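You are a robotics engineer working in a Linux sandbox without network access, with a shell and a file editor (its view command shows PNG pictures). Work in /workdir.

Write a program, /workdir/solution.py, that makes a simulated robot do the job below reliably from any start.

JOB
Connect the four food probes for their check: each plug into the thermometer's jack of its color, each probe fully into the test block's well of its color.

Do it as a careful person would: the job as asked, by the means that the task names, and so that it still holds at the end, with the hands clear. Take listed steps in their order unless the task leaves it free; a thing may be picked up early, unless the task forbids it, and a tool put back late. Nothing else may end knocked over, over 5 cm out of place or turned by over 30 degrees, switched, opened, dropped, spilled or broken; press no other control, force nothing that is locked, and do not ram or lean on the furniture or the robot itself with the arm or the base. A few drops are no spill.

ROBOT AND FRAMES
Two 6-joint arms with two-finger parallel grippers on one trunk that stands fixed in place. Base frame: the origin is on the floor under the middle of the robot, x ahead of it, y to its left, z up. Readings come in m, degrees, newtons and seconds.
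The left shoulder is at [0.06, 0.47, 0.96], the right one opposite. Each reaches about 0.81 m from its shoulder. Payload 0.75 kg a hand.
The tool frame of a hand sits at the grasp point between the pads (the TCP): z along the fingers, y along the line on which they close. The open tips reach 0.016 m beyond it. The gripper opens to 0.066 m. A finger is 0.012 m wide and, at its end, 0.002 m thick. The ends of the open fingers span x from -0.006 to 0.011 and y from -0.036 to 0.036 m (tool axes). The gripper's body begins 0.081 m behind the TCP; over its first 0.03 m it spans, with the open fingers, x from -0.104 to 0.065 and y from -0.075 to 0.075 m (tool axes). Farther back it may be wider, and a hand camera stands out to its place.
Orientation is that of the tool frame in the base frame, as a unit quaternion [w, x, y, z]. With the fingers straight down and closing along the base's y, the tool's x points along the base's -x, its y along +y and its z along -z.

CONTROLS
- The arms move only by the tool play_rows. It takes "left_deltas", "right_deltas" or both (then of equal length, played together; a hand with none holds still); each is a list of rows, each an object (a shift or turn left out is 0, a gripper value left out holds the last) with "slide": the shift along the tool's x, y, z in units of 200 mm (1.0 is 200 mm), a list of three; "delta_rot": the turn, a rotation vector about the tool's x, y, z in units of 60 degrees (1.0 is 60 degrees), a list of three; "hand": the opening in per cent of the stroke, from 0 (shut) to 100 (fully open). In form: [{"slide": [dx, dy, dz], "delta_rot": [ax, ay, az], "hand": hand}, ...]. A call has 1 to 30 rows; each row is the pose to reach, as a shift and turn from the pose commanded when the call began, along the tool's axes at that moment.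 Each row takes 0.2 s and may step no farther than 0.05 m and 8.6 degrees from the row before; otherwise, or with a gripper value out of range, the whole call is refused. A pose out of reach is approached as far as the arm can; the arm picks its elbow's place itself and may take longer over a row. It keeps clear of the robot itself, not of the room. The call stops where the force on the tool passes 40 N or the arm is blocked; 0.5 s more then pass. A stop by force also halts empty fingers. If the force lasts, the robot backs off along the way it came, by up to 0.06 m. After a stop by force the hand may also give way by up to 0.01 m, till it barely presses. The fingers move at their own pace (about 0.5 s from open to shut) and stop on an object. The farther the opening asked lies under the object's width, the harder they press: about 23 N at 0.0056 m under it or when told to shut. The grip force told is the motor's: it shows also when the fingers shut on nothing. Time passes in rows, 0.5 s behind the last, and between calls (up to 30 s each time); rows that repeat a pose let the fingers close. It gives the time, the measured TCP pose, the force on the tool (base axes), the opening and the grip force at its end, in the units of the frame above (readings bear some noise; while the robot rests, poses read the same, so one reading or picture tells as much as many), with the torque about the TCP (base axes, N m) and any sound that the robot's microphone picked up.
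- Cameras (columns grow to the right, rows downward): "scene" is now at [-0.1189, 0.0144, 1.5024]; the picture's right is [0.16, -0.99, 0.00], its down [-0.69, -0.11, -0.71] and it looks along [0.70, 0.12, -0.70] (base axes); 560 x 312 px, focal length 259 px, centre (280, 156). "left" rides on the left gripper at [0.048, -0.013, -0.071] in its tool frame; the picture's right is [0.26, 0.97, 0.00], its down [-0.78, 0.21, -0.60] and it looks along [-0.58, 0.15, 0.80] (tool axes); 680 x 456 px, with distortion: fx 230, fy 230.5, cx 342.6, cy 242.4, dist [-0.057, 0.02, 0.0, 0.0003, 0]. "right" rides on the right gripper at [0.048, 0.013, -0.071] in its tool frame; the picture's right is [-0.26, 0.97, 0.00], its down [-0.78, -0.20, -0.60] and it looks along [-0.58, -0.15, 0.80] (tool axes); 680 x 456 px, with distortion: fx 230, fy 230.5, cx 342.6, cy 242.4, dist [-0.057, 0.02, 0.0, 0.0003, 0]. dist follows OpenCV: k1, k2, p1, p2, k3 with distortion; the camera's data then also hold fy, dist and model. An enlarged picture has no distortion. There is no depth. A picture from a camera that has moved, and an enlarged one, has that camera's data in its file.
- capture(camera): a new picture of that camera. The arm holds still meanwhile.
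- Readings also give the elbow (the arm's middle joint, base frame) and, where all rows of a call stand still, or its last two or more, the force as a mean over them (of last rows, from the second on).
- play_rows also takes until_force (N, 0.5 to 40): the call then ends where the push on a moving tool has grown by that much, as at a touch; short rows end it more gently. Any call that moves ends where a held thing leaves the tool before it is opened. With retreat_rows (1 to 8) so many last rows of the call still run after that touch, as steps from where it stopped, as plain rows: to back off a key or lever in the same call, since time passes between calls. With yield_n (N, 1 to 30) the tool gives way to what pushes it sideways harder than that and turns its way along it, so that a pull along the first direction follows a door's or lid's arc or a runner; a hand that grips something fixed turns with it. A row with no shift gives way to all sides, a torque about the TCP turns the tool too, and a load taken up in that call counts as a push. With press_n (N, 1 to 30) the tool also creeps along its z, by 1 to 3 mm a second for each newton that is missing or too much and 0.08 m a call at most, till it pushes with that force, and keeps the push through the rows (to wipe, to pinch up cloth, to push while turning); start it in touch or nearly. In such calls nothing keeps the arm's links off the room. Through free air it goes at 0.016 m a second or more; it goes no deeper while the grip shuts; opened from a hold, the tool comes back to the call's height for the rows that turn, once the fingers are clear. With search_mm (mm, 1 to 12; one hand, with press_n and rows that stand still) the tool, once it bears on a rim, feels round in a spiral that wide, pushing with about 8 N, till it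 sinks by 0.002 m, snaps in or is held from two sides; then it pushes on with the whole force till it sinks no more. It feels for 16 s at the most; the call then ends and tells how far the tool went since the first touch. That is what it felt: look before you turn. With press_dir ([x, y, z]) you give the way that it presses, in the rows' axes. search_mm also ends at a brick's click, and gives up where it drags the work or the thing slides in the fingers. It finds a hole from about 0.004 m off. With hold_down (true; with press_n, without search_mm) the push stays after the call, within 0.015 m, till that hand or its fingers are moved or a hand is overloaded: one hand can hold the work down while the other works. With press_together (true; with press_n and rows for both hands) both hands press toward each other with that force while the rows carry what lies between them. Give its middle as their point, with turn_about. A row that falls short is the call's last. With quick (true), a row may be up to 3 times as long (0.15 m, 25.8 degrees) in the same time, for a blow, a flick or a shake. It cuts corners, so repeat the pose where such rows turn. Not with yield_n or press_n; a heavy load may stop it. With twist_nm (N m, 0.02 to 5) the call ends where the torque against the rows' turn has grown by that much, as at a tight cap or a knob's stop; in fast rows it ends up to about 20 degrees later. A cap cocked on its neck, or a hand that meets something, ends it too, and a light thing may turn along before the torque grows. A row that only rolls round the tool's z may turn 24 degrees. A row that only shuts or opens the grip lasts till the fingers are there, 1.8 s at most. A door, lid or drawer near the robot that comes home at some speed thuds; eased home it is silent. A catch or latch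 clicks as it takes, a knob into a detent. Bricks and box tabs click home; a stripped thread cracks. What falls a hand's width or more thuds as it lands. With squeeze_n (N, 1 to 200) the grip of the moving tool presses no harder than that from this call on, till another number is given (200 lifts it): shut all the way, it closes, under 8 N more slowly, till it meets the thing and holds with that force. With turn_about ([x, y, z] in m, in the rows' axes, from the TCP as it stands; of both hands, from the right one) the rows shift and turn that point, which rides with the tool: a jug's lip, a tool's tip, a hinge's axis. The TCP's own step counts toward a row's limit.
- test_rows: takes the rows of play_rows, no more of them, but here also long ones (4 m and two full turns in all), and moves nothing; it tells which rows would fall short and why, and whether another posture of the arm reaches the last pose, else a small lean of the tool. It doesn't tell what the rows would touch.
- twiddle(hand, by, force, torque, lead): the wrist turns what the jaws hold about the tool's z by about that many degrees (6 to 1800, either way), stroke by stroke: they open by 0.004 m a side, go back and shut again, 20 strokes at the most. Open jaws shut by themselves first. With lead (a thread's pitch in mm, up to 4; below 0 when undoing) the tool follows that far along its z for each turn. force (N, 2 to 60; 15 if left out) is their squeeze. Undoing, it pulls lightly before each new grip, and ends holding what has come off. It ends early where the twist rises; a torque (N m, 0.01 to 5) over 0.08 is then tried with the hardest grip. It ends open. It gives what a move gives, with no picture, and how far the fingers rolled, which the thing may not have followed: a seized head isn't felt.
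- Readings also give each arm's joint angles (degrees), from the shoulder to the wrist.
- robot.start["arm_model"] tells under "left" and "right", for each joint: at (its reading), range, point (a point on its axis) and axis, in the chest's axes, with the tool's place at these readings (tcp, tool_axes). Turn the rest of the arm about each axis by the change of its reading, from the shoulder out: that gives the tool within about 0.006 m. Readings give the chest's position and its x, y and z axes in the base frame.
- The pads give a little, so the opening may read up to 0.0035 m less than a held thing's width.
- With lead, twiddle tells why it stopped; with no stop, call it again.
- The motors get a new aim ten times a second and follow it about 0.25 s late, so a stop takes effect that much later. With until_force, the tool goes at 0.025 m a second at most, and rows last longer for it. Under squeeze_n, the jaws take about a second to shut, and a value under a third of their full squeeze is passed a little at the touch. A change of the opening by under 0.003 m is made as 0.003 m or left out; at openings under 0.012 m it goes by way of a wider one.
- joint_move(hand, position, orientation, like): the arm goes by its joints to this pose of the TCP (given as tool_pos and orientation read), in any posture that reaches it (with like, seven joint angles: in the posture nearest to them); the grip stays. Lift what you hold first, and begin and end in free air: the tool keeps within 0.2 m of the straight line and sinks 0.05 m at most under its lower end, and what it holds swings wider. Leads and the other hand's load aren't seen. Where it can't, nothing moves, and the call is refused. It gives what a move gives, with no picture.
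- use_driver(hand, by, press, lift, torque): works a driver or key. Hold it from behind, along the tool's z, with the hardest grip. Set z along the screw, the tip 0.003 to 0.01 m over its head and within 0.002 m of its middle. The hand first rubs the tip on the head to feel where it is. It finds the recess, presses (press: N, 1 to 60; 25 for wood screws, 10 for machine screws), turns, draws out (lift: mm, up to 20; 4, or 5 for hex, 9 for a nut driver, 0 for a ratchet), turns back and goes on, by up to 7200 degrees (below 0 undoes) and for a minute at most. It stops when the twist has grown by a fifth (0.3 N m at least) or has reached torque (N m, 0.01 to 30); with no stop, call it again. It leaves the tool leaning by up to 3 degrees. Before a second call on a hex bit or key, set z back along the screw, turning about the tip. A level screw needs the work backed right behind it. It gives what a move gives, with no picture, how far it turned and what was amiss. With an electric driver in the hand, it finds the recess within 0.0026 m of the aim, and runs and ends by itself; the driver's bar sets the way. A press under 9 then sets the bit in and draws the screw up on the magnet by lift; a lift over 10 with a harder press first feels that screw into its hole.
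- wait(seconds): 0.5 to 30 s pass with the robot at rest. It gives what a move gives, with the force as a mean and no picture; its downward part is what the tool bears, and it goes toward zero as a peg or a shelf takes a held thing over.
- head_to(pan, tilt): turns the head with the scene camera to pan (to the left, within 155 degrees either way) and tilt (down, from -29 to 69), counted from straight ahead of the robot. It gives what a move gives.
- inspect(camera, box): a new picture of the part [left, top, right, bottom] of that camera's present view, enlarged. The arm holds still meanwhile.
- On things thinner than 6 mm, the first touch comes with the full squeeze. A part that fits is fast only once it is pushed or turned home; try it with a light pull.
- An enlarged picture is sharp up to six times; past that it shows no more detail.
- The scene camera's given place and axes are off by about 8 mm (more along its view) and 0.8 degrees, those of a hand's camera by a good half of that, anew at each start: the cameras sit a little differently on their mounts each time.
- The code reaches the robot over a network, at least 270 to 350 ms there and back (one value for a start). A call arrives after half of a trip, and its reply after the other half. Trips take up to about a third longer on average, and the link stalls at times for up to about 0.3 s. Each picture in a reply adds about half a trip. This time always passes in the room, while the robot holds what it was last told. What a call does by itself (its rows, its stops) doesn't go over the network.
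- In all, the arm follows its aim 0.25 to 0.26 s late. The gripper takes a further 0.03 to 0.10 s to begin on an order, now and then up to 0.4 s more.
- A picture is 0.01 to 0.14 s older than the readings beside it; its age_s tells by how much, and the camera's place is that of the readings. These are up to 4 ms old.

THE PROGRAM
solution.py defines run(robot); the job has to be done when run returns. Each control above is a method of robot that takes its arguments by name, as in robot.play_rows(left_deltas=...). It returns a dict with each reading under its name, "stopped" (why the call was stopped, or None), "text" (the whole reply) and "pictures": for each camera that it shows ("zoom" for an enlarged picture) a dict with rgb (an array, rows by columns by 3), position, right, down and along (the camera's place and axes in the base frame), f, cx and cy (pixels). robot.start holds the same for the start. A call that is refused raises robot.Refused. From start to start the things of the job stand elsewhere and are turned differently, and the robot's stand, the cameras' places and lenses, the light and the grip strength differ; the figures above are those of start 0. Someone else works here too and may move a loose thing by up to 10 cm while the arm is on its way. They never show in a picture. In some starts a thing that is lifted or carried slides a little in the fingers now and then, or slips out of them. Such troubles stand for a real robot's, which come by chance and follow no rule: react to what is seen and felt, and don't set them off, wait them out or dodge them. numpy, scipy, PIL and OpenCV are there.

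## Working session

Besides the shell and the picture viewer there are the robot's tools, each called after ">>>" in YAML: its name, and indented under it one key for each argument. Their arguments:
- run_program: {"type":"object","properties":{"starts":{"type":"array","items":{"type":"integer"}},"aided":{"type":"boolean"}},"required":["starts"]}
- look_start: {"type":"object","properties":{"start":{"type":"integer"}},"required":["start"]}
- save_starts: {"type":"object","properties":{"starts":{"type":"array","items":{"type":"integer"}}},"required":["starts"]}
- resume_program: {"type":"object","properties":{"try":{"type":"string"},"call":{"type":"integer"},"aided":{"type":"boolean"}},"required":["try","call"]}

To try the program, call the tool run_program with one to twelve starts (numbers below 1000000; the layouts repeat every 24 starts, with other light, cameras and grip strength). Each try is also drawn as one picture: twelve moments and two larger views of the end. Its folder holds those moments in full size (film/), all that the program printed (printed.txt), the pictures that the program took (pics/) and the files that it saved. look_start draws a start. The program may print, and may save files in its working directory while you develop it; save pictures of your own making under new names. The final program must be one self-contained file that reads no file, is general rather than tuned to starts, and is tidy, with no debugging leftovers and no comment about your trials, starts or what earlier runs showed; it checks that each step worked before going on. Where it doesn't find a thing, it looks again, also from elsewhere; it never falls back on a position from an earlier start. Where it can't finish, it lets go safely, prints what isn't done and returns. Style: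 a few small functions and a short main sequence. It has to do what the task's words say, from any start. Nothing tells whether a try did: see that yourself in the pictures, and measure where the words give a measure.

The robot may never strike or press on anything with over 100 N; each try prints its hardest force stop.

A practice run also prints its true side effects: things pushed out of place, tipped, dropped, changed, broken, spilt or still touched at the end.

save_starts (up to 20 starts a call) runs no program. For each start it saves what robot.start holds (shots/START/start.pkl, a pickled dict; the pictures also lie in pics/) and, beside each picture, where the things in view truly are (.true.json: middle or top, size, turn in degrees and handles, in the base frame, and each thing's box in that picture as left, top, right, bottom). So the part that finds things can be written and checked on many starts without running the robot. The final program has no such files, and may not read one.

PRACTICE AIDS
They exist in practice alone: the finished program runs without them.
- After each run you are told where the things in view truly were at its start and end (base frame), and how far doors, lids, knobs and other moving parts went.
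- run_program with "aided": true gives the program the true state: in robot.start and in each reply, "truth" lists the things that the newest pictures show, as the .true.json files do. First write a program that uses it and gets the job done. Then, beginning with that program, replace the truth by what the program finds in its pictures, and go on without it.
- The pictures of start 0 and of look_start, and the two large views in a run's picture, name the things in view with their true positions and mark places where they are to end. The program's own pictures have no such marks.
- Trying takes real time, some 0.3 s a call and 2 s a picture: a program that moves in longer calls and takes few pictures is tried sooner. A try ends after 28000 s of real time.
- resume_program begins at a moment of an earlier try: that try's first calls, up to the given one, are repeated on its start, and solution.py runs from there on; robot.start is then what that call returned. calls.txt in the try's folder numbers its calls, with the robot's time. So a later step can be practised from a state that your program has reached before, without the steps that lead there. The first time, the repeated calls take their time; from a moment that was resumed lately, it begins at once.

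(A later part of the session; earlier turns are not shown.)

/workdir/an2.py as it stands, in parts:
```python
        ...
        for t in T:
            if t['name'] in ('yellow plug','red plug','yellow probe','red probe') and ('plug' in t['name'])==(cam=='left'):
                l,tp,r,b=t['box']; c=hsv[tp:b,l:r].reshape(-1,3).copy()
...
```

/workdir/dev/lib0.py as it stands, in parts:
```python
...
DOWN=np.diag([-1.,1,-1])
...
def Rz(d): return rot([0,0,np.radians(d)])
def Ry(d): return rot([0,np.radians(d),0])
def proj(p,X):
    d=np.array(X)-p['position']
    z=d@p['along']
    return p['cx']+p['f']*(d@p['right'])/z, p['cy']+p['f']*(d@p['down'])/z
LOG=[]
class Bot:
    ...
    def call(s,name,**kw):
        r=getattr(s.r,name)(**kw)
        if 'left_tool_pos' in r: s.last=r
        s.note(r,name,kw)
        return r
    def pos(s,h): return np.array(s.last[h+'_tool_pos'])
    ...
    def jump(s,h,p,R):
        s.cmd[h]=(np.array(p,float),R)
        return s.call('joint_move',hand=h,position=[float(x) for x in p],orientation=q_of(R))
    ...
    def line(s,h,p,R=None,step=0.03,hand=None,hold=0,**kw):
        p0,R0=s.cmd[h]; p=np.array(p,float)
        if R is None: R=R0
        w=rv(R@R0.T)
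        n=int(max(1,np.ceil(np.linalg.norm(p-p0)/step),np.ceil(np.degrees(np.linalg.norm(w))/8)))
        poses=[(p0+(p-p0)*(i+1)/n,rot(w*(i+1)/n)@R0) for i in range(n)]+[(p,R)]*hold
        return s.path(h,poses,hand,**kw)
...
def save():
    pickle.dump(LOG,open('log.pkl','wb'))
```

View /workdir/pics/a.png

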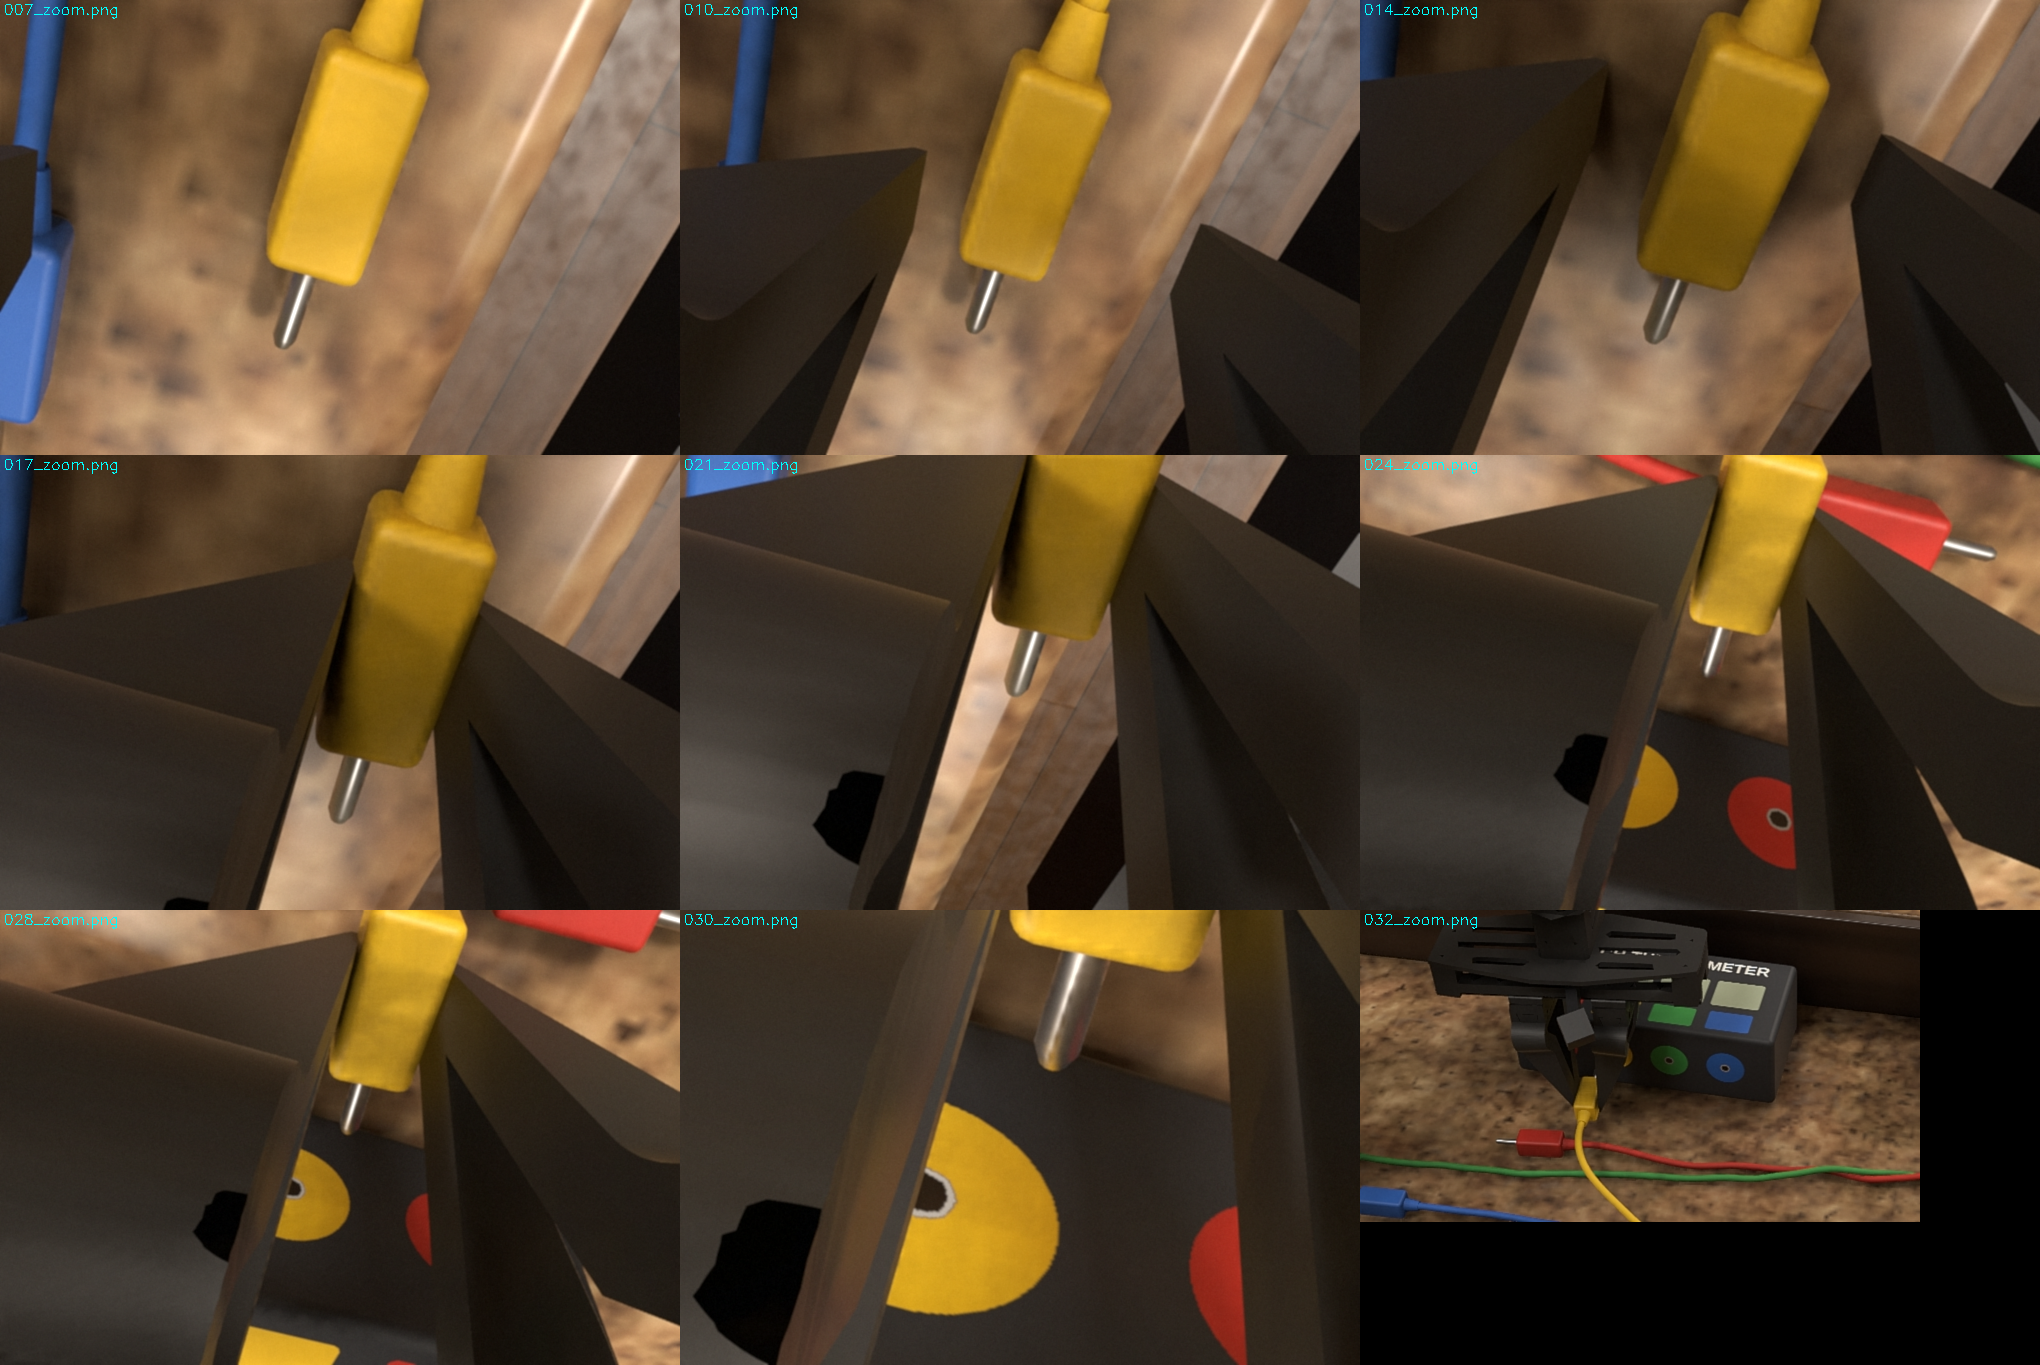

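```bash
cd /workdir; rm pics/a.png; sed -i "s/if t\['name'\] in ('yellow plug'/if 'box' in t and t['name'] in ('yellow plug'/" an2.py; python3 an2.py
```

```text
0 yl 47/0.68 bg 30/0.50 | rl 6/0.73 bg 25/0.50 | yr 47/0.67 bg 29/0.50 | rr 6/0.72 bg 28/0.49
1 yl 44/0.73 bg 30/0.51 | rl 5/0.74 bg 27/0.52 | yr 45/0.65 bg 29/0.58 | rr 9/0.75 bg 27/0.47
2 yl 41/0.77 bg 28/0.55 | rl 5/0.76 bg 25/0.55 | yr 47/0.65 bg 30/0.43 | rr 6/0.69 bg 32/0.24
3 yl 46/0.67 bg 31/0.45 | rl 5/0.68 bg 27/0.45 | yr 44/0.60 bg 29/0.45 | rr 6/0.68 bg 27/0.37
4 rl 6/0.62 bg 30/0.41 | yr 49/0.64 bg 29/0.54 | rr 6/0.69 bg 29/0.45
5 yl 51/0.60 bg 29/0.49 | rl 7/0.74 bg 26/0.54 | yr 41/0.69 bg 30/0.40
6 yl 43/0.74 bg 30/0.51 | rl 4/0.73 bg 27/0.42 | yr 45/0.74 bg 28/0.52 | rr 5/0.75 bg 29/0.49
7 yl 42/0.76 bg 29/0.54 | rl 7/0.77 bg 24/0.58 | yr 44/0.62 bg 28/0.47 | rr 7/0.57 bg 29/0.25
8 yl 45/0.69 bg 29/0.55 | rl 6/0.74 bg 27/0.53 | yr 46/0.61 bg 29/0.51 | rr 8/0.61 bg 27/0.47
9 yl 48/0.62 bg 32/0.51 | rl 5/0.74 bg 28/0.44 | yr 46/0.66 bg 33/0.40 | rr 8/0.62 bg 36/0.24
10 yl 44/0.72 bg 31/0.51 | rl 5/0.75 bg 28/0.51 | yr 42/0.71 bg 29/0.47
11 yl 48/0.61 bg 31/0.46 | rl 5/0.71 bg 27/0.49 | yr 47/0.61 bg 28/0.48 | rr 5/0.57 bg 26/0.31
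12 yl 43/0.72 bg 30/0.55 | rl 6/0.75 bg 26/0.54 | yr 51/0.62 bg 27/0.50 | rr 7/0.72 bg 25/0.30
13 yr 47/0.63 bg 30/0.47 | rr 9/0.72 bg 30/0.28
14 yl 44/0.75 bg 32/0.51 | rl 5/0.73 bg 26/0.50 | yr 46/0.59 bg 31/0.39 | rr 6/0.70 bg 30/0.27
15 yl 46/0.69 bg 32/0.47 | rl 4/0.71 bg 29/0.43 | yr 46/0.71 bg 32/0.44 | rr 6/0.65 bg 33/0.22
16 yl 42/0.63 bg 29/0.48 | rl 7/0.63 bg 25/0.38 | yr 44/0.64 bg 28/0.51 | rr 8/0.59 bg 22/0.47
17 yr 45/0.60 bg 28/0.52 | rr 9/0.56 bg 29/0.37
18 rl 6/0.76 bg 31/0.61 | yr 46/0.63 bg 30/0.41 | rr 7/0.59 bg 29/0.28
19 yr 45/0.61 bg 28/0.52 | rr 8/0.67 bg 26/0.47
20 yl 46/0.69 bg 32/0.45 | rl 5/0.71 bg 27/0.46 | yr 46/0.61 bg 30/0.40 | rr 4/0.58 bg 28/0.22
21 yl 43/0.69 bg 29/0.57 | rl 6/0.75 bg 22/0.60 | yr 44/0.72 bg 31/0.49 | rr 5/0.57 bg 32/0.20
22 yr 46/0.63 bg 28/0.51 | rr 7/0.56 bg 29/0.41
23 yl 46/0.68 bg 30/0.57 | rl 6/0.75 bg 25/0.56 | yr 56/0.58 bg 32/0.50 | rr 9/0.65 bg 32/0.29[ WARN:0@0.347] global loadsave.cpp:1063 imwrite_ Unsupported depth image for selected encoder is fallbacked to CV_8U.
```

View /workdir/pics/a.png

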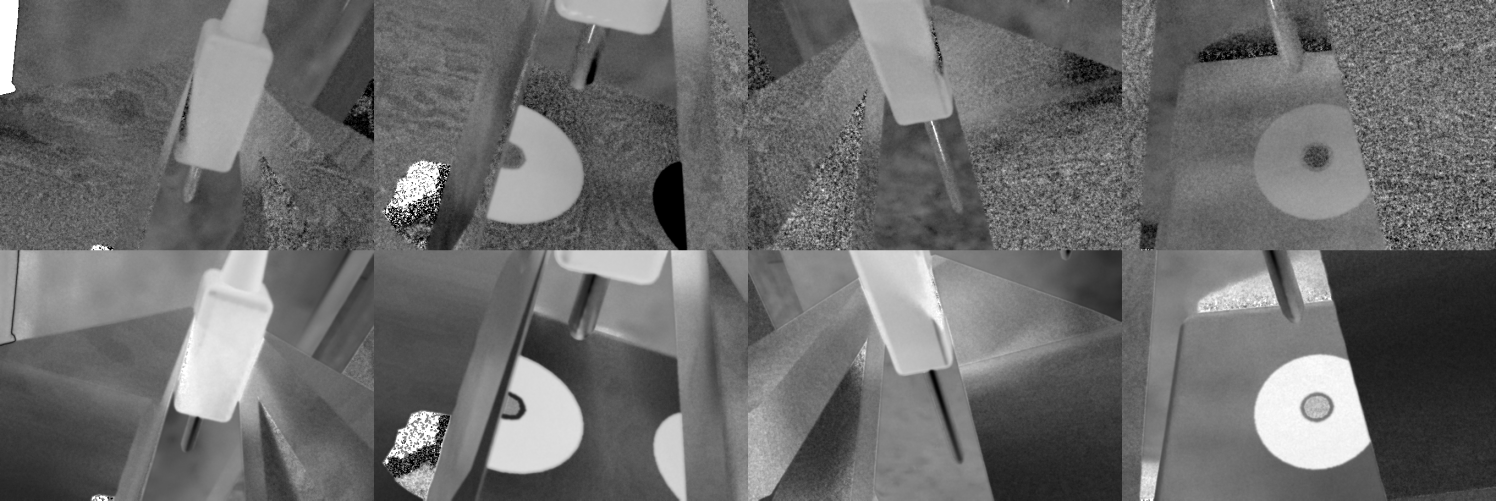

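```bash
cd /workdir; cat > dev/e3.py <<'E'
def shot(b,h,X,w,tag):
    if h=='scene': p=b.r.start['pictures']['scene']
    else:
        R=b.R(h); m=b.mount[h]
        p=dict(position=b.pos(h)+R@m[0],right=R@m[1],down=R@m[2],along=R@m[3],f=230,cx=342.6,cy=242.4)
    u,v=proj(p,X); a=.67 if h!='scene' else .557
    r=b.call('inspect',camera=h,box=[u-w,v-w*a,u+w,v+w*a]); r['tag']=tag; LOG[-1][2]['tag']=tag
    return r
def run(robot):
    b=Bot(robot); b.mount={}
    for h in ('left','right'):
        p=robot.start['pictures'][h]; R=b.R(h)
        b.mount[h]=[R.T@(p['position']-b.pos(h))]+[R.T@p[k] for k in ('right','down','along')]
    for h,sg in (('left',1),('right',-1)): b.jump(h,[0.25,sg*0.52,1.15],DOWN)
    for box in ('bench thermometer','test block'): shot(b,'scene',b.truth[box]['centre'],47,box)
    for y in (0.15,-0.15): shot(b,'scene',np.array(b.truth['red lead']['centre'])+[0,y,0],75,'table')
    for h,n,box,sg in (('left','yellow plug','bench thermometer',1),('right','yellow probe','test block',-1)):
        B=np.array(b.truth[box]['centre'])
        for dx,dy,dz,pit,yaw in ((-0.13,0,0.09,-30,0),(-0.1,0.04,0.07,-20,-20),(-0.05,-0.03,0.1,-15,15)):
            b.jump(h,B+[dx,dy,dz],Rz(yaw)@Ry(pit)@DOWN); shot(b,h,B+[-0.03,0,0.01],150,box)
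        for col in ('yellow','blue'):
            n=col+(' plug' if h=='left' else ' probe')
            c=np.array(b.truth[n]['centre']); ends=np.array(b.truth[col+' lead']['corners'])
            e=ends[np.argmin(np.linalg.norm(ends-c,axis=1))]; d=c-e; d[2]=0; d/=np.linalg.norm(d)
            yaw=np.degrees(np.arctan2(d[1],d[0]))
            for dy,pit,dz in ((0,0,0.06),(-70*sg,0,0.06),(-40*sg,10,0.05)):
                b.jump(h,c+[0,0,dz]+Rz(yaw+dy)@[0.02,0,0],Rz(yaw+dy)@Ry(pit)@DOWN); shot(b,h,c,90 if h=='left' else 150,n)
        b.jump(h,[b.truth['red lead']['centre'][0]+0.02,0.42 if h=='left' else b.truth['red lead']['centre'][1]-0.1,0.99],Rz(90)@DOWN if h=='left' else DOWN)
        for g in (100,60,20):
            b.line(h,b.cmd[h][0],hand=g,hold=2); shot(b,h,b.pos(h)+[0,0,-0.012],120,'fingers')
        b.jump(h,[0.25,sg*0.52,1.15],DOWN)
    save()
E
cat dev/lib0.py dev/e3.py > solution.py
```

```text
(no output)
```

>>> run_program:
  starts: [1,7,13,21]
  aided: true

```text
start 1: the program ran to its end; ended at 68 s after 58 calls; force stops 0; side effects: none; picture: runs/007_start1/film.png
truly, at the start (base frame, m): yellow lead middle [0.248, -0.001, 0.913]; yellow plug middle [0.25, 0.249, 0.916], turned -71.0 degrees; yellow probe middle [0.246, -0.277, 0.917], turned -150.0 degrees; blue lead middle [0.286, 0.114, 0.913]; blue plug middle [0.269, 0.363, 0.916], turned -78.0 degrees; blue probe middle [0.305, -0.162, 0.917], turned -150.0 degrees; red lead middle [0.357, -0.054, 0.913]; red plug middle [0.359, 0.196, 0.916], turned 38.0 degrees; red probe middle [0.353, -0.331, 0.917], turned 26.0 degrees; green lead middle [0.371, 0.097, 0.913]; green plug middle [0.357, 0.346, 0.916], turned -63.0 degrees; green probe middle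 [0.383, -0.179, 0.917], turned -141.0 degrees; bench thermometer middle [0.444, 0.133, 0.938], turned -87.0 degrees; test block middle [0.466, -0.193, 0.938], turned -91.0 degrees; pomegranate middle [0.6, -0.145, 0.954], turned -90.0 degrees; measuring jug middle [0.625, -0.01, 0.982], turned 20.0 degrees
truly, at the end (base frame, m): yellow lead middle [0.248, -0.001, 0.913]; yellow plug middle [0.25, 0.249, 0.916], turned -71.0 degrees; yellow probe middle [0.246, -0.277, 0.917], turned -150.0 degrees; blue lead middle [0.286, 0.114, 0.913]; blue plug middle [0.269, 0.363, 0.916], turned -78.0 degrees; blue probe middle [0.305, -0.162, 0.917], turned -150.0 degrees; red lead middle [0.357, -0.054, 0.913]; red plug middle [0.359, 0.196, 0.916], turned 38.0 degrees; red probe middle [0.353, -0.331, 0.917], turned 26.0 degrees; green lead middle [0.371, 0.097, 0.913]; green plug middle [0.357, 0.346, 0.916], turned -63.0 degrees; green probe middle [0.383, -0.179, 0.917], turned -141.0 degrees; test block middle [0.466, -0.193, 0.938], turned -91.0 degrees
truly, parts that move: salt mill head turns from 0 (shut) to 360 (open) degrees: 0 at the start, 0 to 0 on the way, 0 at the end

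start 7: the program crashed; ended at 12 s after 11 calls; force stops 0; side effects: none; picture: runs/007_start7/film.png
truly, at the start (base frame, m): yellow lead middle [0.299, -0.092, 0.913]; yellow plug middle [0.298, 0.158, 0.916], turned -70.0 degrees; yellow probe middle [0.301, -0.368, 0.917], turned -149.0 degrees; blue lead middle [0.323, 0.014, 0.913]; blue plug middle [0.302, 0.264, 0.916], turned -77.0 degrees; blue probe middle [0.347, -0.261, 0.917], turned -149.0 degrees; red lead middle [0.392, -0.039, 0.913]; red plug middle [0.392, 0.211, 0.916], turned -115.0 degrees; red probe middle [0.39, -0.315, 0.917], turned -41.0 degrees; green lead middle [0.46, 0.041, 0.913]; green plug middle [0.482, 0.29, 0.916], turned -110.0 degrees; green probe middle [0.439, -0.234, 0.917], turned 34.0 degrees; test block middle [0.514, -0.225, 0.938], turned -92.0 degrees; bench thermometer middle [0.513, 0.083, 0.939], turned -91.0 degrees; pomegranate middle [0.65, -0.195, 0.954], turned -90.0 degrees; measuring jug middle [0.675, -0.06, 0.982], turned 20.0 degrees
truly, at the end (base frame, m): yellow lead middle [0.299, -0.092, 0.913]; yellow plug middle [0.298, 0.158, 0.916], turned -70.0 degrees; yellow probe middle [0.301, -0.368, 0.917], turned -149.0 degrees; blue lead middle [0.323, 0.014, 0.913]; blue plug middle [0.302, 0.264, 0.916], turned -77.0 degrees; blue probe middle [0.347, -0.261, 0.917], turned -149.0 degrees; red lead middle [0.392, -0.039, 0.913]; red plug middle [0.392, 0.211, 0.916], turned -115.0 degrees; red probe middle [0.39, -0.315, 0.917], turned -41.0 degrees; green lead middle [0.46, 0.041, 0.913]; green plug middle [0.482, 0.29, 0.916], turned -110.0 degrees; green probe middle [0.439, -0.234, 0.917], turned 34.0 degrees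; bench thermometer middle [0.513, 0.083, 0.939], turned -91.0 degrees; measuring jug middle [0.675, -0.06, 0.982], turned 20.0 degrees; steel roll-top box middle [0.756, 0.235, 1.002], turned 90.0 degrees; test block middle [0.514, -0.225, 0.938], turned -92.0 degrees
Traceback (most recent call last):
  File "solution.py", line 76, in run
    b.jump(h,B+[dx,dy,dz],Rz(yaw)@Ry(pit)@DOWN); shot(b,h,B+[-0.03,0,0.01],150,box)
    ~~~~~~^^^^^^^^^^^^^^^^^^^^^^^^^^^^^^^^^^^^^
  File "solution.py", line 35, in jump
    return s.call('joint_move',hand=h,position=[float(x) for x in p],orientation=q_of(R))
           ~~~~~~^^^^^^^^^^^^^^^^^^^^^^^^^^^^^^^^^^^^^^^^^^^^^^^^^^^^^^^^^^^^^^^^^^^^^^^^
  File "solution.py", line 26, in call
    r=getattr(s.r,name)(**kw)
Refused: it found no way there; nothing moved

start 13: the program crashed; ended at 12 s after 11 calls; force stops 0; side effects: none; picture: runs/007_start13/film.png
truly, at the start (base frame, m): yellow lead middle [0.305, -0.117, 0.913]; yellow plug middle [0.299, 0.133, 0.916], turned -69.0 degrees; yellow probe middle [0.311, -0.394, 0.917], turned -148.0 degrees; blue lead middle [0.345, -0.125, 0.913]; blue plug middle [0.339, 0.125, 0.916], turned -80.0 degrees; blue probe middle [0.352, -0.401, 0.917], turned -152.0 degrees; red lead middle [0.395, -0.202, 0.913]; red plug middle [0.395, 0.048, 0.916], turned -115.0 degrees; red probe middle [0.394, -0.478, 0.917], turned -41.0 degrees; green lead middle [0.438, -0.122, 0.913]; green plug middle [0.44, 0.128, 0.916], turned -63.0 degrees; green probe middle [0.437, -0.399, 0.917], turned -103.0 degrees; test block middle [0.511, -0.34, 0.938], turned -95.0 degrees; bench thermometer middle [0.511, -0.04, 0.938], turned -92.0 degrees; pomegranate middle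 [0.65, -0.295, 0.954], turned -90.0 degrees; measuring jug middle [0.675, -0.16, 0.982], turned 20.0 degrees
truly, at the end (base frame, m): yellow lead middle [0.305, -0.117, 0.913]; yellow plug middle [0.299, 0.133, 0.916], turned -69.0 degrees; yellow probe middle [0.311, -0.394, 0.917], turned -148.0 degrees; blue lead middle [0.345, -0.125, 0.913]; blue plug middle [0.339, 0.125, 0.916], turned -80.0 degrees; blue probe middle [0.352, -0.401, 0.917], turned -152.0 degrees; red lead middle [0.395, -0.202, 0.913]; red plug middle [0.395, 0.048, 0.916], turned -115.0 degrees; red probe middle [0.394, -0.478, 0.917], turned -41.0 degrees; green lead middle [0.438, -0.122, 0.913]; green plug middle [0.44, 0.128, 0.916], turned -63.0 degrees; green probe middle [0.437, -0.399, 0.917], turned -103.0 degrees; bench thermometer middle [0.511, -0.04, 0.938], turned -92.0 degrees; measuring jug middle [0.675, -0.16, 0.982], turned 20.0 degrees; steel roll-top box middle [0.756, 0.135, 1.002], turned 90.0 degrees; test block middle [0.511, -0.34, 0.938], turned -95.0 degrees
Traceback (most recent call last):
  File "solution.py", line 76, in run
    b.jump(h,B+[dx,dy,dz],Rz(yaw)@Ry(pit)@DOWN); shot(b,h,B+[-0.03,0,0.01],150,box)
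    ~~~~~~^^^^^^^^^^^^^^^^^^^^^^^^^^^^^^^^^^^^^
  File "solution.py", line 35, in jump
    return s.call('joint_move',hand=h,position=[float(x) for x in p],orientation=q_of(R))
           ~~~~~~^^^^^^^^^^^^^^^^^^^^^^^^^^^^^^^^^^^^^^^^^^^^^^^^^^^^^^^^^^^^^^^^^^^^^^^^
  File "solution.py", line 26, in call
    r=getattr(s.r,name)(**kw)
Refused: it found no way there; nothing moved

start 21: the program ran to its end; ended at 66 s after 58 calls; force stops 0; side effects: none; picture: runs/007_start21/film.png
truly, at the start (base frame, m): yellow lead middle [0.245, 0.016, 0.913]; yellow plug middle [0.246, 0.265, 0.916], turned -71.0 degrees; yellow probe middle [0.244, -0.261, 0.917], turned -150.0 degrees; blue lead middle [0.307, 0.014, 0.913]; blue plug middle [0.311, 0.264, 0.916], turned -83.0 degrees; blue probe middle [0.304, -0.262, 0.917], turned -155.0 degrees; red lead middle [0.353, -0.012, 0.913]; red plug middle [0.351, 0.238, 0.916], turned -114.0 degrees; red probe middle [0.355, -0.288, 0.917], turned -41.0 degrees; green lead middle [0.389, 0.037, 0.913]; green plug middle [0.385, 0.286, 0.916], turned -62.0 degrees; green probe middle [0.392, -0.24, 0.917], turned -102.0 degrees; test block middle [0.461, -0.192, 0.938], turned -86.0 degrees; bench thermometer middle [0.465, 0.103, 0.938], turned -93.0 degrees; pomegranate middle [0.6, -0.145, 0.954], turned -90.0 degrees; measuring jug middle [0.625, -0.01, 0.982], turned 20.0 degrees
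truly, at the end (base frame, m): yellow lead middle [0.245, 0.016, 0.913]; yellow plug middle [0.246, 0.265, 0.916], turned -71.0 degrees; yellow probe middle [0.244, -0.261, 0.917], turned -150.0 degrees; blue lead middle [0.307, 0.014, 0.913]; blue plug middle [0.311, 0.264, 0.916], turned -83.0 degrees; blue probe middle [0.304, -0.262, 0.917], turned -155.0 degrees; red lead middle [0.353, -0.012, 0.913]; red plug middle [0.351, 0.238, 0.916], turned -114.0 degrees; red probe middle [0.355, -0.288, 0.917], turned -41.0 degrees; green lead middle [0.389, 0.037, 0.913]; green plug middle [0.385, 0.286, 0.916], turned -62.0 degrees; green probe middle [0.392, -0.24, 0.917], turned -102.0 degrees; test block middle [0.461, -0.192, 0.938], turned -86.0 degrees
truly, parts that move: salt mill head turns from 0 (shut) to 360 (open) degrees: 0 at the start, 0 to 0 on the way, 0 at the end; steel roll-top box lid turns from 0 (shut) to 78 (open) degrees: -0 at the start, -0 to -0 on the way, -0 at the end
```

```bash
cd /workdir; cat > dev/vis.py <<'E'
import cv2
import numpy as np
from scipy.ndimage import map_coordinates
from scipy.spatial.transform import Rotation

COLOURS = ("green", "red", "blue", "yellow")
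X, Y, Z = np.eye(3)


def unit(v):
    return v / np.linalg.norm(v, axis=-1, keepdims=True)


def frame(turn=(0, 0, 0), shift=(0, 0, 0)):
    """A pose as a 4 x 4 matrix, from a rotation (matrix or vector) and a place."""
    T = np.eye(4)
    turn = np.asarray(turn, float)
    T[:3, :3] = turn if turn.ndim == 2 else Rotation.from_rotvec(turn).as_matrix()
    T[:3, 3] = shift
    return T


def inv(T):
    return frame(T[:3, :3].T, -T[:3, :3].T @ T[:3, 3])


def apply(T, points):
    return np.asarray(points) @ T[:3, :3].T + T[:3, 3]


def twist(T):
    """Shift and rotation vector of a pose."""
    return np.r_[T[:3, 3], Rotation.from_matrix(T[:3, :3]).as_rotvec()]


def ramp(v, low, high):
    return np.clip((v - low) / (high - low), 0, 1)


class View:
    """A picture without distortion, with its camera."""

    def __init__(self, pic):
        axes = np.c_[pic["right"], pic["down"], pic["along"]]
        self.pose = frame(Rotation.from_matrix(axes).as_matrix(), pic["position"])
        self.eye = self.pose[:3, 3]
        self.f, self.centre = pic["f"], np.array([pic["cx"], pic["cy"]]) - 0.5
        self.rgb = cv2.GaussianBlur(np.asarray(pic["rgb"], np.float32), (0, 0), 0.8)
        self.size = np.array(self.rgb.shape[1::-1])
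        self.masks = {}

    def project(self, points):
        q = apply(inv(self.pose), points)
        return self.centre + self.f * q[..., :2] / np.maximum(q[..., 2:], 1e-3)

    def on_plane(self, pixels, point, normal=Z):
        flat = (np.asarray(pixels) - self.centre) / self.f
        rays = np.concatenate([flat, np.ones_like(flat[..., :1])], -1) @ self.pose[:3, :3].T
        return self.eye + rays * ((point - self.eye) @ normal / (rays @ normal))[..., None]

    def mask(self, what):
        """How much each pixel looks like a colour, steel or a finger, from 0 to 1."""
        if what not in self.masks:
            r, g, b = np.moveaxis(self.rgb, -1, 0)
            top = self.rgb.max(-1) + 12
            if what == "red":
                m = ramp((r - g - 1.5 * np.abs(g - b)) / top, 0.15, 0.35)
            elif what == "yellow":
                m = ramp((np.minimum(r, g) - b - 2 * np.maximum(g - r, 0)) / top, 0.32, 0.48)
            elif what == "green":
                m = ramp((g - np.maximum(r, b)) / top, 0.05, 0.2)
            elif what == "blue":
                m = ramp((b - 0.5 * (r + g)) / top, 0.1, 0.28)
            elif what == "steel":
                m = 1 - ramp((top - 12 - self.rgb.min(-1)) / top, 0.2, 0.75)
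            else:
                m = 1 - ramp(np.log(top), np.log(40), np.log(160))
            self.masks[what] = m.astype(np.float32)
        return self.masks[what]

    def sample(self, image, pixels):
        pixels = np.asarray(pixels, np.float32)
        return cv2.remap(image, pixels[..., 0], pixels[..., 1], cv2.INTER_LINEAR, borderMode=cv2.BORDER_REPLICATE)

    def holds(self, pixels, margin=0):
        return np.all((pixels >= margin) & (pixels <= self.size - 1 - margin), -1)


def flat_outline(corners, normal, eye, step=0.001):
    """Points along a flat shape's rim, with the outward normals as seen from the eye."""
    points, outs = [], []
    for a, b in zip(corners, np.roll(corners, -1, 0)):
        n = max(1, int(np.linalg.norm(b - a) / step))
        t = (np.arange(n) + 0.5) / n
        if n > 4:
            t = t[1:-1]
        p = a + t[:, None] * (b - a)
        out = unit(np.cross(b - a, p - eye))
        points.append(p)
        outs.append(out * np.sign(np.sum(out * (p - corners.mean(0)), 1))[:, None])
    return np.vstack(points), np.vstack(outs)


def bar_outline(low, high, radius, eye, step=0.0007):
    """The same for the silhouette of a box with rounded edges."""
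    low, high = np.add(low, radius), np.subtract(high, radius)
    points, outs = [], []
    for i, j, k in ((0, 1, 2), (1, 2, 0), (2, 0, 1)):
        for sj, sk in ((-1, -1), (-1, 1), (1, -1), (1, 1)):
            p = np.zeros((int((high[i] - low[i]) / step), 3))
            p[:, i] = np.linspace(low[i], high[i], len(p))
            p[:, j], p[:, k] = (high if sj > 0 else low)[j], (high if sk > 0 else low)[k]
            for side in (-1, 1):
                out = side * unit(np.cross(np.eye(3)[i], p - eye))
                rim = (out[:, j] * sj >= 0) & (out[:, k] * sk >= 0)
                points.append((p + radius * out)[rim])
                outs.append(out[rim])
    return np.vstack(points), np.vstack(outs)


def find_edges(view, pixels, normals, what, reach):
    """For each outline point, how far along its normal the picture's edge lies, and how clear it is."""
    steps = np.arange(-reach - 4, reach + 5)
    grid = pixels[:, None] + normals[:, None] * steps[:, None]
    rgb, inside = view.sample(view.rgb, grid), view.sample(view.mask(what), grid)
    slope = np.linalg.norm(rgb[:, 5:-3] - rgb[:, 3:-5], axis=-1) / (rgb[:, 4:-4].max(-1) + 150)
    drop = np.maximum(inside[:, :-8] + inside[:, 1:-7] - inside[:, 7:-1] - inside[:, 8:], 0) / 2
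    score = slope * drop * np.exp(-0.7 * (steps[4:-4] / reach) ** 2)
    best, row = score.argmax(1).clip(1, 2 * reach - 1), np.arange(len(score))
    a, b, c = (slope[row, best + i] for i in (-1, 0, 1))
    fine = np.clip((c - a) / (2 * np.maximum(2 * b - a - c, 1e-6)), -0.7, 0.7)
    clear = ramp(drop[row, best], 0.05, 0.4) * ramp(b, 0.01, 0.06)
    return best - reach + fine, clear * view.holds(grid[row, best + 4], 4)


def fit(views, outline, guess, spread, reaches=(24, 16, 10, 6, 4, 3, 3), trace=None):
    """Move a model till its outline lies on the pictures' edges.

    outline(eye) lists (kind, points, outward normals) in the model's frame; spread is the guess's
    uncertainty. Gives the pose and, for each kind, the share of its outline that was found.
    """
    pose, spread = guess.copy(), np.asarray(spread, float)
    for reach in reaches:
        rows, gaps, weights, kinds = [], [], [], []
        for view in views:
            camera = inv(pose) @ view.pose
            for what, points, outs in outline(camera[:3, 3]):
                if not len(points):
                    continue
                pixels = view.project(apply(pose, points))
                normals = outs @ camera[:3, :2]
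                gain = view.f / ((points - camera[:3, 3]) @ camera[:3, 2]) / np.linalg.norm(normals, axis=1)
                gap, clear = find_edges(view, pixels, unit(normals), what, reach)
                rows.append(gain[:, None] * np.c_[outs, np.cross(points, outs)])
                gaps.append(gap)
                weights.append(clear)
                kinds += [what] * len(gap)
                if trace is not None and reach == reaches[-1]:
                    trace.append((view, what, pixels, unit(normals), gap, clear))
        rows, gaps, weights = np.vstack(rows), np.concatenate(gaps), np.concatenate(weights)
        step, off = np.zeros(6), twist(inv(guess) @ pose)
        for scale in (0.6, 0.4, 0.3, 0.22, 0.22):
            w = weights / (1 + ((gaps - rows @ step) / (scale * reach + 0.2)) ** 2) ** 2 / (1 + 0.3 * reach) ** 2
            step = np.linalg.solve((rows.T * w) @ rows + np.diag(spread ** -2), (rows.T * w) @ gaps - off / spread ** 2)
        pose = pose @ frame(step[3:], step[:3])
    found = (weights > 0.3) & (np.abs(gaps - rows @ step) < 1.5)
    kinds = np.array(kinds)
    return pose, {what: found[kinds == what].mean() for what in set(kinds)}
E
cat > dev/util.py <<'E'
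import pickle
np.set_printoptions(precision=4,suppress=True,linewidth=200)
def load(run):
    return pickle.load(open(f'runs/{run}/log.pkl','rb'))
def draw(view,outline,pose,img=None):
    if img is None: img=np.ascontiguousarray(view.rgb.clip(0,255).astype(np.uint8)[:,:,::-1])
    for what,p,o in outline((inv(pose)@view.pose)[:3,3]):
        for u in view.project(apply(pose,p)): cv2.circle(img,(int(u[0]*16),int(u[1]*16)),10,(255,0,255),-1,cv2.LINE_AA,4)
    return img
def sheet(ims,cols,name='pics/a.png',scale=1):
    H=max(i.shape[0] for i in ims); W=max(i.shape[1] for i in ims)
    pad=[np.pad(i,((0,H-i.shape[0]),(0,W-i.shape[1]),(0,0))) for i in ims]
    while len(pad)%cols: pad.append(np.zeros((H,W,3),np.uint8))
    im=np.vstack([np.hstack(pad[r:r+cols]) for r in range(0,len(pad),cols)])
    cv2.imwrite(name,cv2.resize(im,None,fx=scale,fy=scale,interpolation=cv2.INTER_AREA))
def mm(T):
    t=twist(T); return f"{np.round(t[:3]*1e3,2)} {np.round(np.degrees(t[3:]),2)}"
E
cat > an3.py <<'E'
exec(open('dev/vis.py').read()); exec(open('dev/util.py').read())
ORD={'bench thermometer':('red','yellow','green','blue'),'test block':('green','red','blue','yellow')}
ims=[]
L=load('007_start1'); T={t['name']:t for t in L[0][2]['truth']}
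for name,kw,r,cmd in L:
    if r.get('tag') in ORD and kw['camera']=='scene':
        v=View(r['pictures']['zoom']); t=T[r['tag']]
        B=frame([0,0,np.radians(t['yaw']+90)],t['centre'])@frame(shift=[-0.039,0,0])
        for c in ORD[r['tag']]:
            n,lab,st,cen=cv2.connectedComponentsWithStats((v.mask(c)>.5).astype(np.uint8))
            for i in range(1,n):
                if st[i,4]<300: continue
                px=np.argwhere(lab==i)[:,::-1]
                a=apply(inv(B),v.on_plane(px,B[:3,3],B[:3,0])); b=apply(inv(B),v.on_plane(px,np.array([0,0,.966])))
                print(r['tag'],c,st[i,4],'front',a.min(0)[1:]*1e3,a.max(0)[1:]*1e3,'top',b.min(0)[:2]*1e3,b.max(0)[:2]*1e3)
    if r.get('tag') in ORD and kw['camera']!='scene': ims.append(r['pictures']['zoom']['rgb'][:,:,::-1])
sheet(ims,3,scale=.6)
E
python3 an3.py
```

```text
bench thermometer red 1096 front [35.9285 53.5446] [67.1524 70.4359] top [27.0105 47.3605] [46.4258 77.2435]
bench thermometer red 1002 front [42.9183 11.9736] [67.9071 36.7367] top [-15.6559  41.3698] [ 8.9402 67.2431]
bench thermometer red 4233 front [-171.3774  -73.9228] [ 97.5249 -33.5207] top [ -86.0329 -161.7739] [-55.4764  72.1182]
bench thermometer yellow 960 front [ 2.8324 53.825 ] [31.5468 69.5208] top [27.3222 11.1336] [45.3395 39.7771]
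bench thermometer yellow 893 front [ 7.7218 12.5608] [32.2229 35.6433] top [-15.0985   6.8345] [ 7.8049 31.4908]
bench thermometer green 1053 front [-32.2962  53.2038] [-2.9627 69.8992] top [ 26.6322 -26.4228] [45.7882  3.1612]
bench thermometer green 955 front [-27.5647  11.4535] [-3.0176 36.103 ] top [-16.1486 -28.3277] [ 8.2817 -3.8049]
bench thermometer green 2447 front [-171.2234  -56.2715] [ 71.1271 -30.981 ] top [ -73.1775 -163.2251] [-53.4156  53.0104]
bench thermometer green 872 front [ 91.8672 -41.3857] [175.9936 -31.0109] top [-61.7477  71.5262] [-53.4399 144.0236]
bench thermometer blue 1003 front [-66.079   53.1542] [-38.1259  69.5231] top [ 26.5771 -62.7405] [ 45.3422 -34.1987]
bench thermometer blue 904 front [-62.9638  11.3154] [-38.6691  35.7538] top [-16.2793 -63.2526] [  7.9195 -39.3072]
test block green 808 front [48.1842 51.0952] [76.4816 65.3053] top [25.1591 41.5395] [41.8113 69.5976]
test block green 773 front [48.3193  9.2912] [71.6407 32.1645] top [-18.8281  49.8098] [ 4.3733 73.2974]
test block green 3708 front [ -3.2228 -74.2303] [181.4702 -37.3005] top [-89.2905  20.505 ] [-60.5733 180.992 ]
test block red 475 front [ 50.7745 148.7327] [115.8862 152.1287] top [162.8991  12.4362] [168.8824  96.9944]
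test block red 801 front [13.1825 50.5574] [41.8897 65.0004] top [24.5472  5.0222] [41.4439 32.3587]
test block red 770 front [12.7157  9.0032] [36.0586 31.1374] top [-19.1079  14.6821] [ 3.2883 38.6257]
test block red 6004 front [-188.6776 -104.4902] [181.8484 -72.1843] top [-110.4345 -122.6914] [-87.7876 181.2211]
test block blue 790 front [-22.0514  49.9653] [ 7.2817 64.118 ] top [ 23.8751 -31.8444] [40.3833 -4.3183]
test block blue 703 front [-22.5685   8.7536] [ 0.0555 30.0693] top [-19.35   -20.1121] [2.1645 3.3563]
test block yellow 621 front [-56.4768  50.573 ] [-28.1509  62.3523] top [ 24.5649 -67.7056] [ 38.2722 -41.8571]
test block yellow 733 front [-58.5652   7.6538] [-35.5585  29.8124] top [-20.415  -55.6997] [  1.8948 -31.0585]
```

View /workdir/pics/a.png

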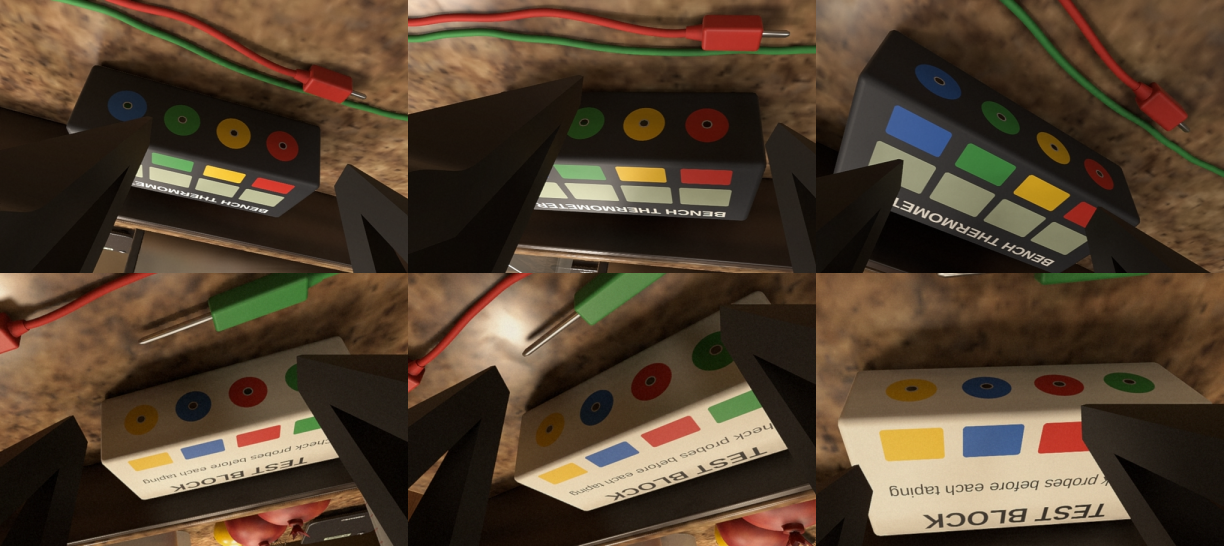

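```bash
cd /workdir; cat >> dev/vis.py <<'E'


def seek(view, marks, guess, span, step, yaws):
    """Slide and turn a model over the counter to where its marks match the picture best.

    marks lists (kind, points, weight). Gives the pose and its score, 1 being a full match.
    """
    line = np.arange(-span, span + step / 2, step)
    shifts = np.stack(np.meshgrid(line, line, [0.0]), -1).reshape(-1, 1, 3)
    best, top = guess, -np.inf
    for yaw in yaws:
        pose = frame(frame(Z * np.radians(yaw))[:3, :3] @ guess[:3, :3], guess[:3, 3])
        score = 0
        for what, points, weight in marks:
            pixels = view.project(apply(pose, points) + shifts)
            score = score + weight * (view.sample(view.mask(what), pixels) * view.holds(pixels)).mean(1)
        if score.max() > top:
            best, top = frame(shift=shifts[score.argmax(), 0]) @ pose, score.max()
    return best, top


def ring(centre, radius, n):
    a = np.arange(n) * 2 * np.pi / n
    return centre + radius * np.c_[0 * a, np.cos(a), np.sin(a)]
E
cat > an4.py <<'E'
exec(open('dev/vis.py').read()); exec(open('dev/util.py').read())
from scipy.optimize import least_squares
ORD={'bench thermometer':('red','yellow','green','blue'),'test block':('green','red','blue','yellow')}
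S0=np.array([0.012,0.028,0.008,0.025,0.014]) # r, top, x0,x1,w
PITCH=0.036
def outl(order,S):
    def f(eye):
        o=[]
        for i,c in enumerate(order):
            y=(1.5-i)*PITCH
            o.append((c,*flat_outline(ring(Y*y,S[0],72),X,eye)))
            o.append((c,*flat_outline(np.array([[S[2],y-S[4],S[1]],[S[3],y-S[4],S[1]],[S[3],y+S[4],S[1]],[S[2],y+S[4],S[1]]]),Z,eye)))
        return o
    return f
def marks(order,S):
    m=[]
    for i,c in enumerate(order):
        y=(1.5-i)*PITCH
        m+=[(c,ring(Y*y,0.008,8),1/8),(c,np.array([[x,y+d,S[1]] for x in (.012,.021) for d in (-.01,0,.01)]),1/8)]
    return m
ims=[]
for box in ORD:
    views=[]
    for run in ('007_start1','007_start21'):
        L=load(run); T={t['name']:t for t in L[0][2]['truth']}
        for name,kw,r,cmd in L:
            if r.get('tag')==box:
                v=View(r['pictures']['zoom']); t=T[box]
                B=frame([0,0,np.radians(t['yaw']+90)],t['centre'])@frame(shift=[-0.039,0,0])
                P,sc=seek(v,marks(ORD[box],S0),B,0.03,0.002,range(-6,7,3))
                views.append([v,P,B])
    S=S0.copy()
    for it in range(2):
        data=[]
        for w in views:
            tr=[]; w[1],sh=fit([w[0]],outl(ORD[box],S),w[1],[.02]*3+[.1]*3,trace=tr)
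            data.append([(j,(px+n*g[:,None])[(c>.5)&(abs(g)<2.5)]) for j,(v,what,px,n,g,c) in enumerate(tr)])
        def res(x):
            S=x[:5]*1e-3; out=[]
            for k,(w,d) in enumerate(zip(views,data)):
                P=w[1]@frame(x[8+6*k:11+6*k]*1e-2,x[5+6*k:8+6*k]*1e-3); sc=w[0].f/np.linalg.norm(P[:3,3]-w[0].eye)
                for j,px in d:
                    y=(1.5-j//2)*PITCH
                    if j%2==0:
                        a=apply(inv(P),w[0].on_plane(px,P[:3,3],P[:3,0])); out.append(sc*(np.hypot(a[:,1]-y,a[:,2])-S[0]))
                    else:
                        a=apply(inv(P),w[0].on_plane(px,apply(P,Z*S[1]),P[:3,2])); out.append(sc*np.maximum(np.maximum(S[2]-a[:,0],a[:,0]-S[3]),abs(a[:,1]-y)-S[4]))
            return np.concatenate(out)
        s=least_squares(res,np.r_[S*1e3,np.zeros(6*len(views))],loss='cauchy',f_scale=.4)
        S=s.x[:5]*1e-3; print(box,s.x[:5],np.median(abs(s.fun)))
    for w in views:
        w[1],sh=fit([w[0]],outl(ORD[box],S),w[1],[.02]*3+[.1]*3); print(mm(inv(w[2])@w[1]),np.array([sh[c] for c in ORD[box]]))
    for k in (1,3):
        v,P,_=views[k]
        g=np.stack(np.meshgrid(np.arange(.1,-.1,-.00025),np.arange(.04,-.04,-.00025)),-1)
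        im=v.sample(v.rgb,v.project(apply(P,np.concatenate([g[...,:1]*0,g],-1)))); im=(255*(im/255)**.6).astype(np.uint8)[:,:,::-1].copy()
        cv2.rectangle(im,(60,48),(740,272),(255,0,255),1); ims.append(im)
sheet(ims,2)
E
rm pics/a.png; python3 an4.py
```

```text
bench thermometer [12.1864 26.4483  5.1388 22.1226 13.9108] 10.285270266020616
bench thermometer [12.2168 26.1935  4.9844 21.997  13.8985] 2.626736770192159
[ 8.97  4.15 14.83] [ 0.43 -0.7   0.05] [1. 1. 1. 1.]
[4.2  1.47 4.46] [ 1.78 -0.36 -3.82] [1.     1.     1.     0.4276]
[4.54 0.71 3.41] [ 1.09 -0.42 -4.06] [1.     0.9934 0.8684 0.    ]
[6.07 6.56 3.56] [ 0.82  0.38 -3.9 ] [0.7566 1.     1.     1.    ]
[ 0.53  3.73 17.51] [ 0.59 -0.36  0.07] [1. 1. 1. 1.]
[11.36 14.74  3.8 ] [ 3.11 -1.48  0.53] [1.     1.     1.     0.7303]
[ 8.35 11.77 -3.04] [ 3.21 -0.   -0.29] [1.     0.9934 1.     0.5921]
[ 6.09 14.67  2.33] [3.27 0.38 0.39] [0.5329 1.     1.     1.    ]
test block [11.9615 26.1478  5.5739 21.8007 13.6721] 10.947368791745307
test block [11.958  26.0935  5.4882 21.7532 13.6719] 184.97717402396725
[ 5.49  4.86 14.33] [ 0.39 -0.96 -0.52] [1.     1.     1.     0.9933]
[-3.84 11.74 12.66] [-1.55 -3.45  1.  ] [0.4467 1.     1.     0.9933]
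[-2.19 12.34 11.66] [-1.79 -3.47  0.84] [0.68   1.     0.9933 0.98  ]
[-3.15  1.32  5.37] [-2.7  -3.71  0.4 ] [0.48   0.8467 1.     1.    ]
[ 1.52  3.63 15.76] [ 0.35 -0.72 -0.37] [1. 1. 1. 1.]
[-11.73   0.96  -1.28] [ 3.14  0.85 -2.9 ] [0.66   1.     1.     0.9867]
[-12.27   1.73  -1.75] [ 2.8   0.3  -3.12] [0.8133 1.     1.     0.9733]
[-4.86  3.09  5.7 ] [ 2.91 -0.27 -3.41] [0.5867 0.7533 1.     1.    ]
```

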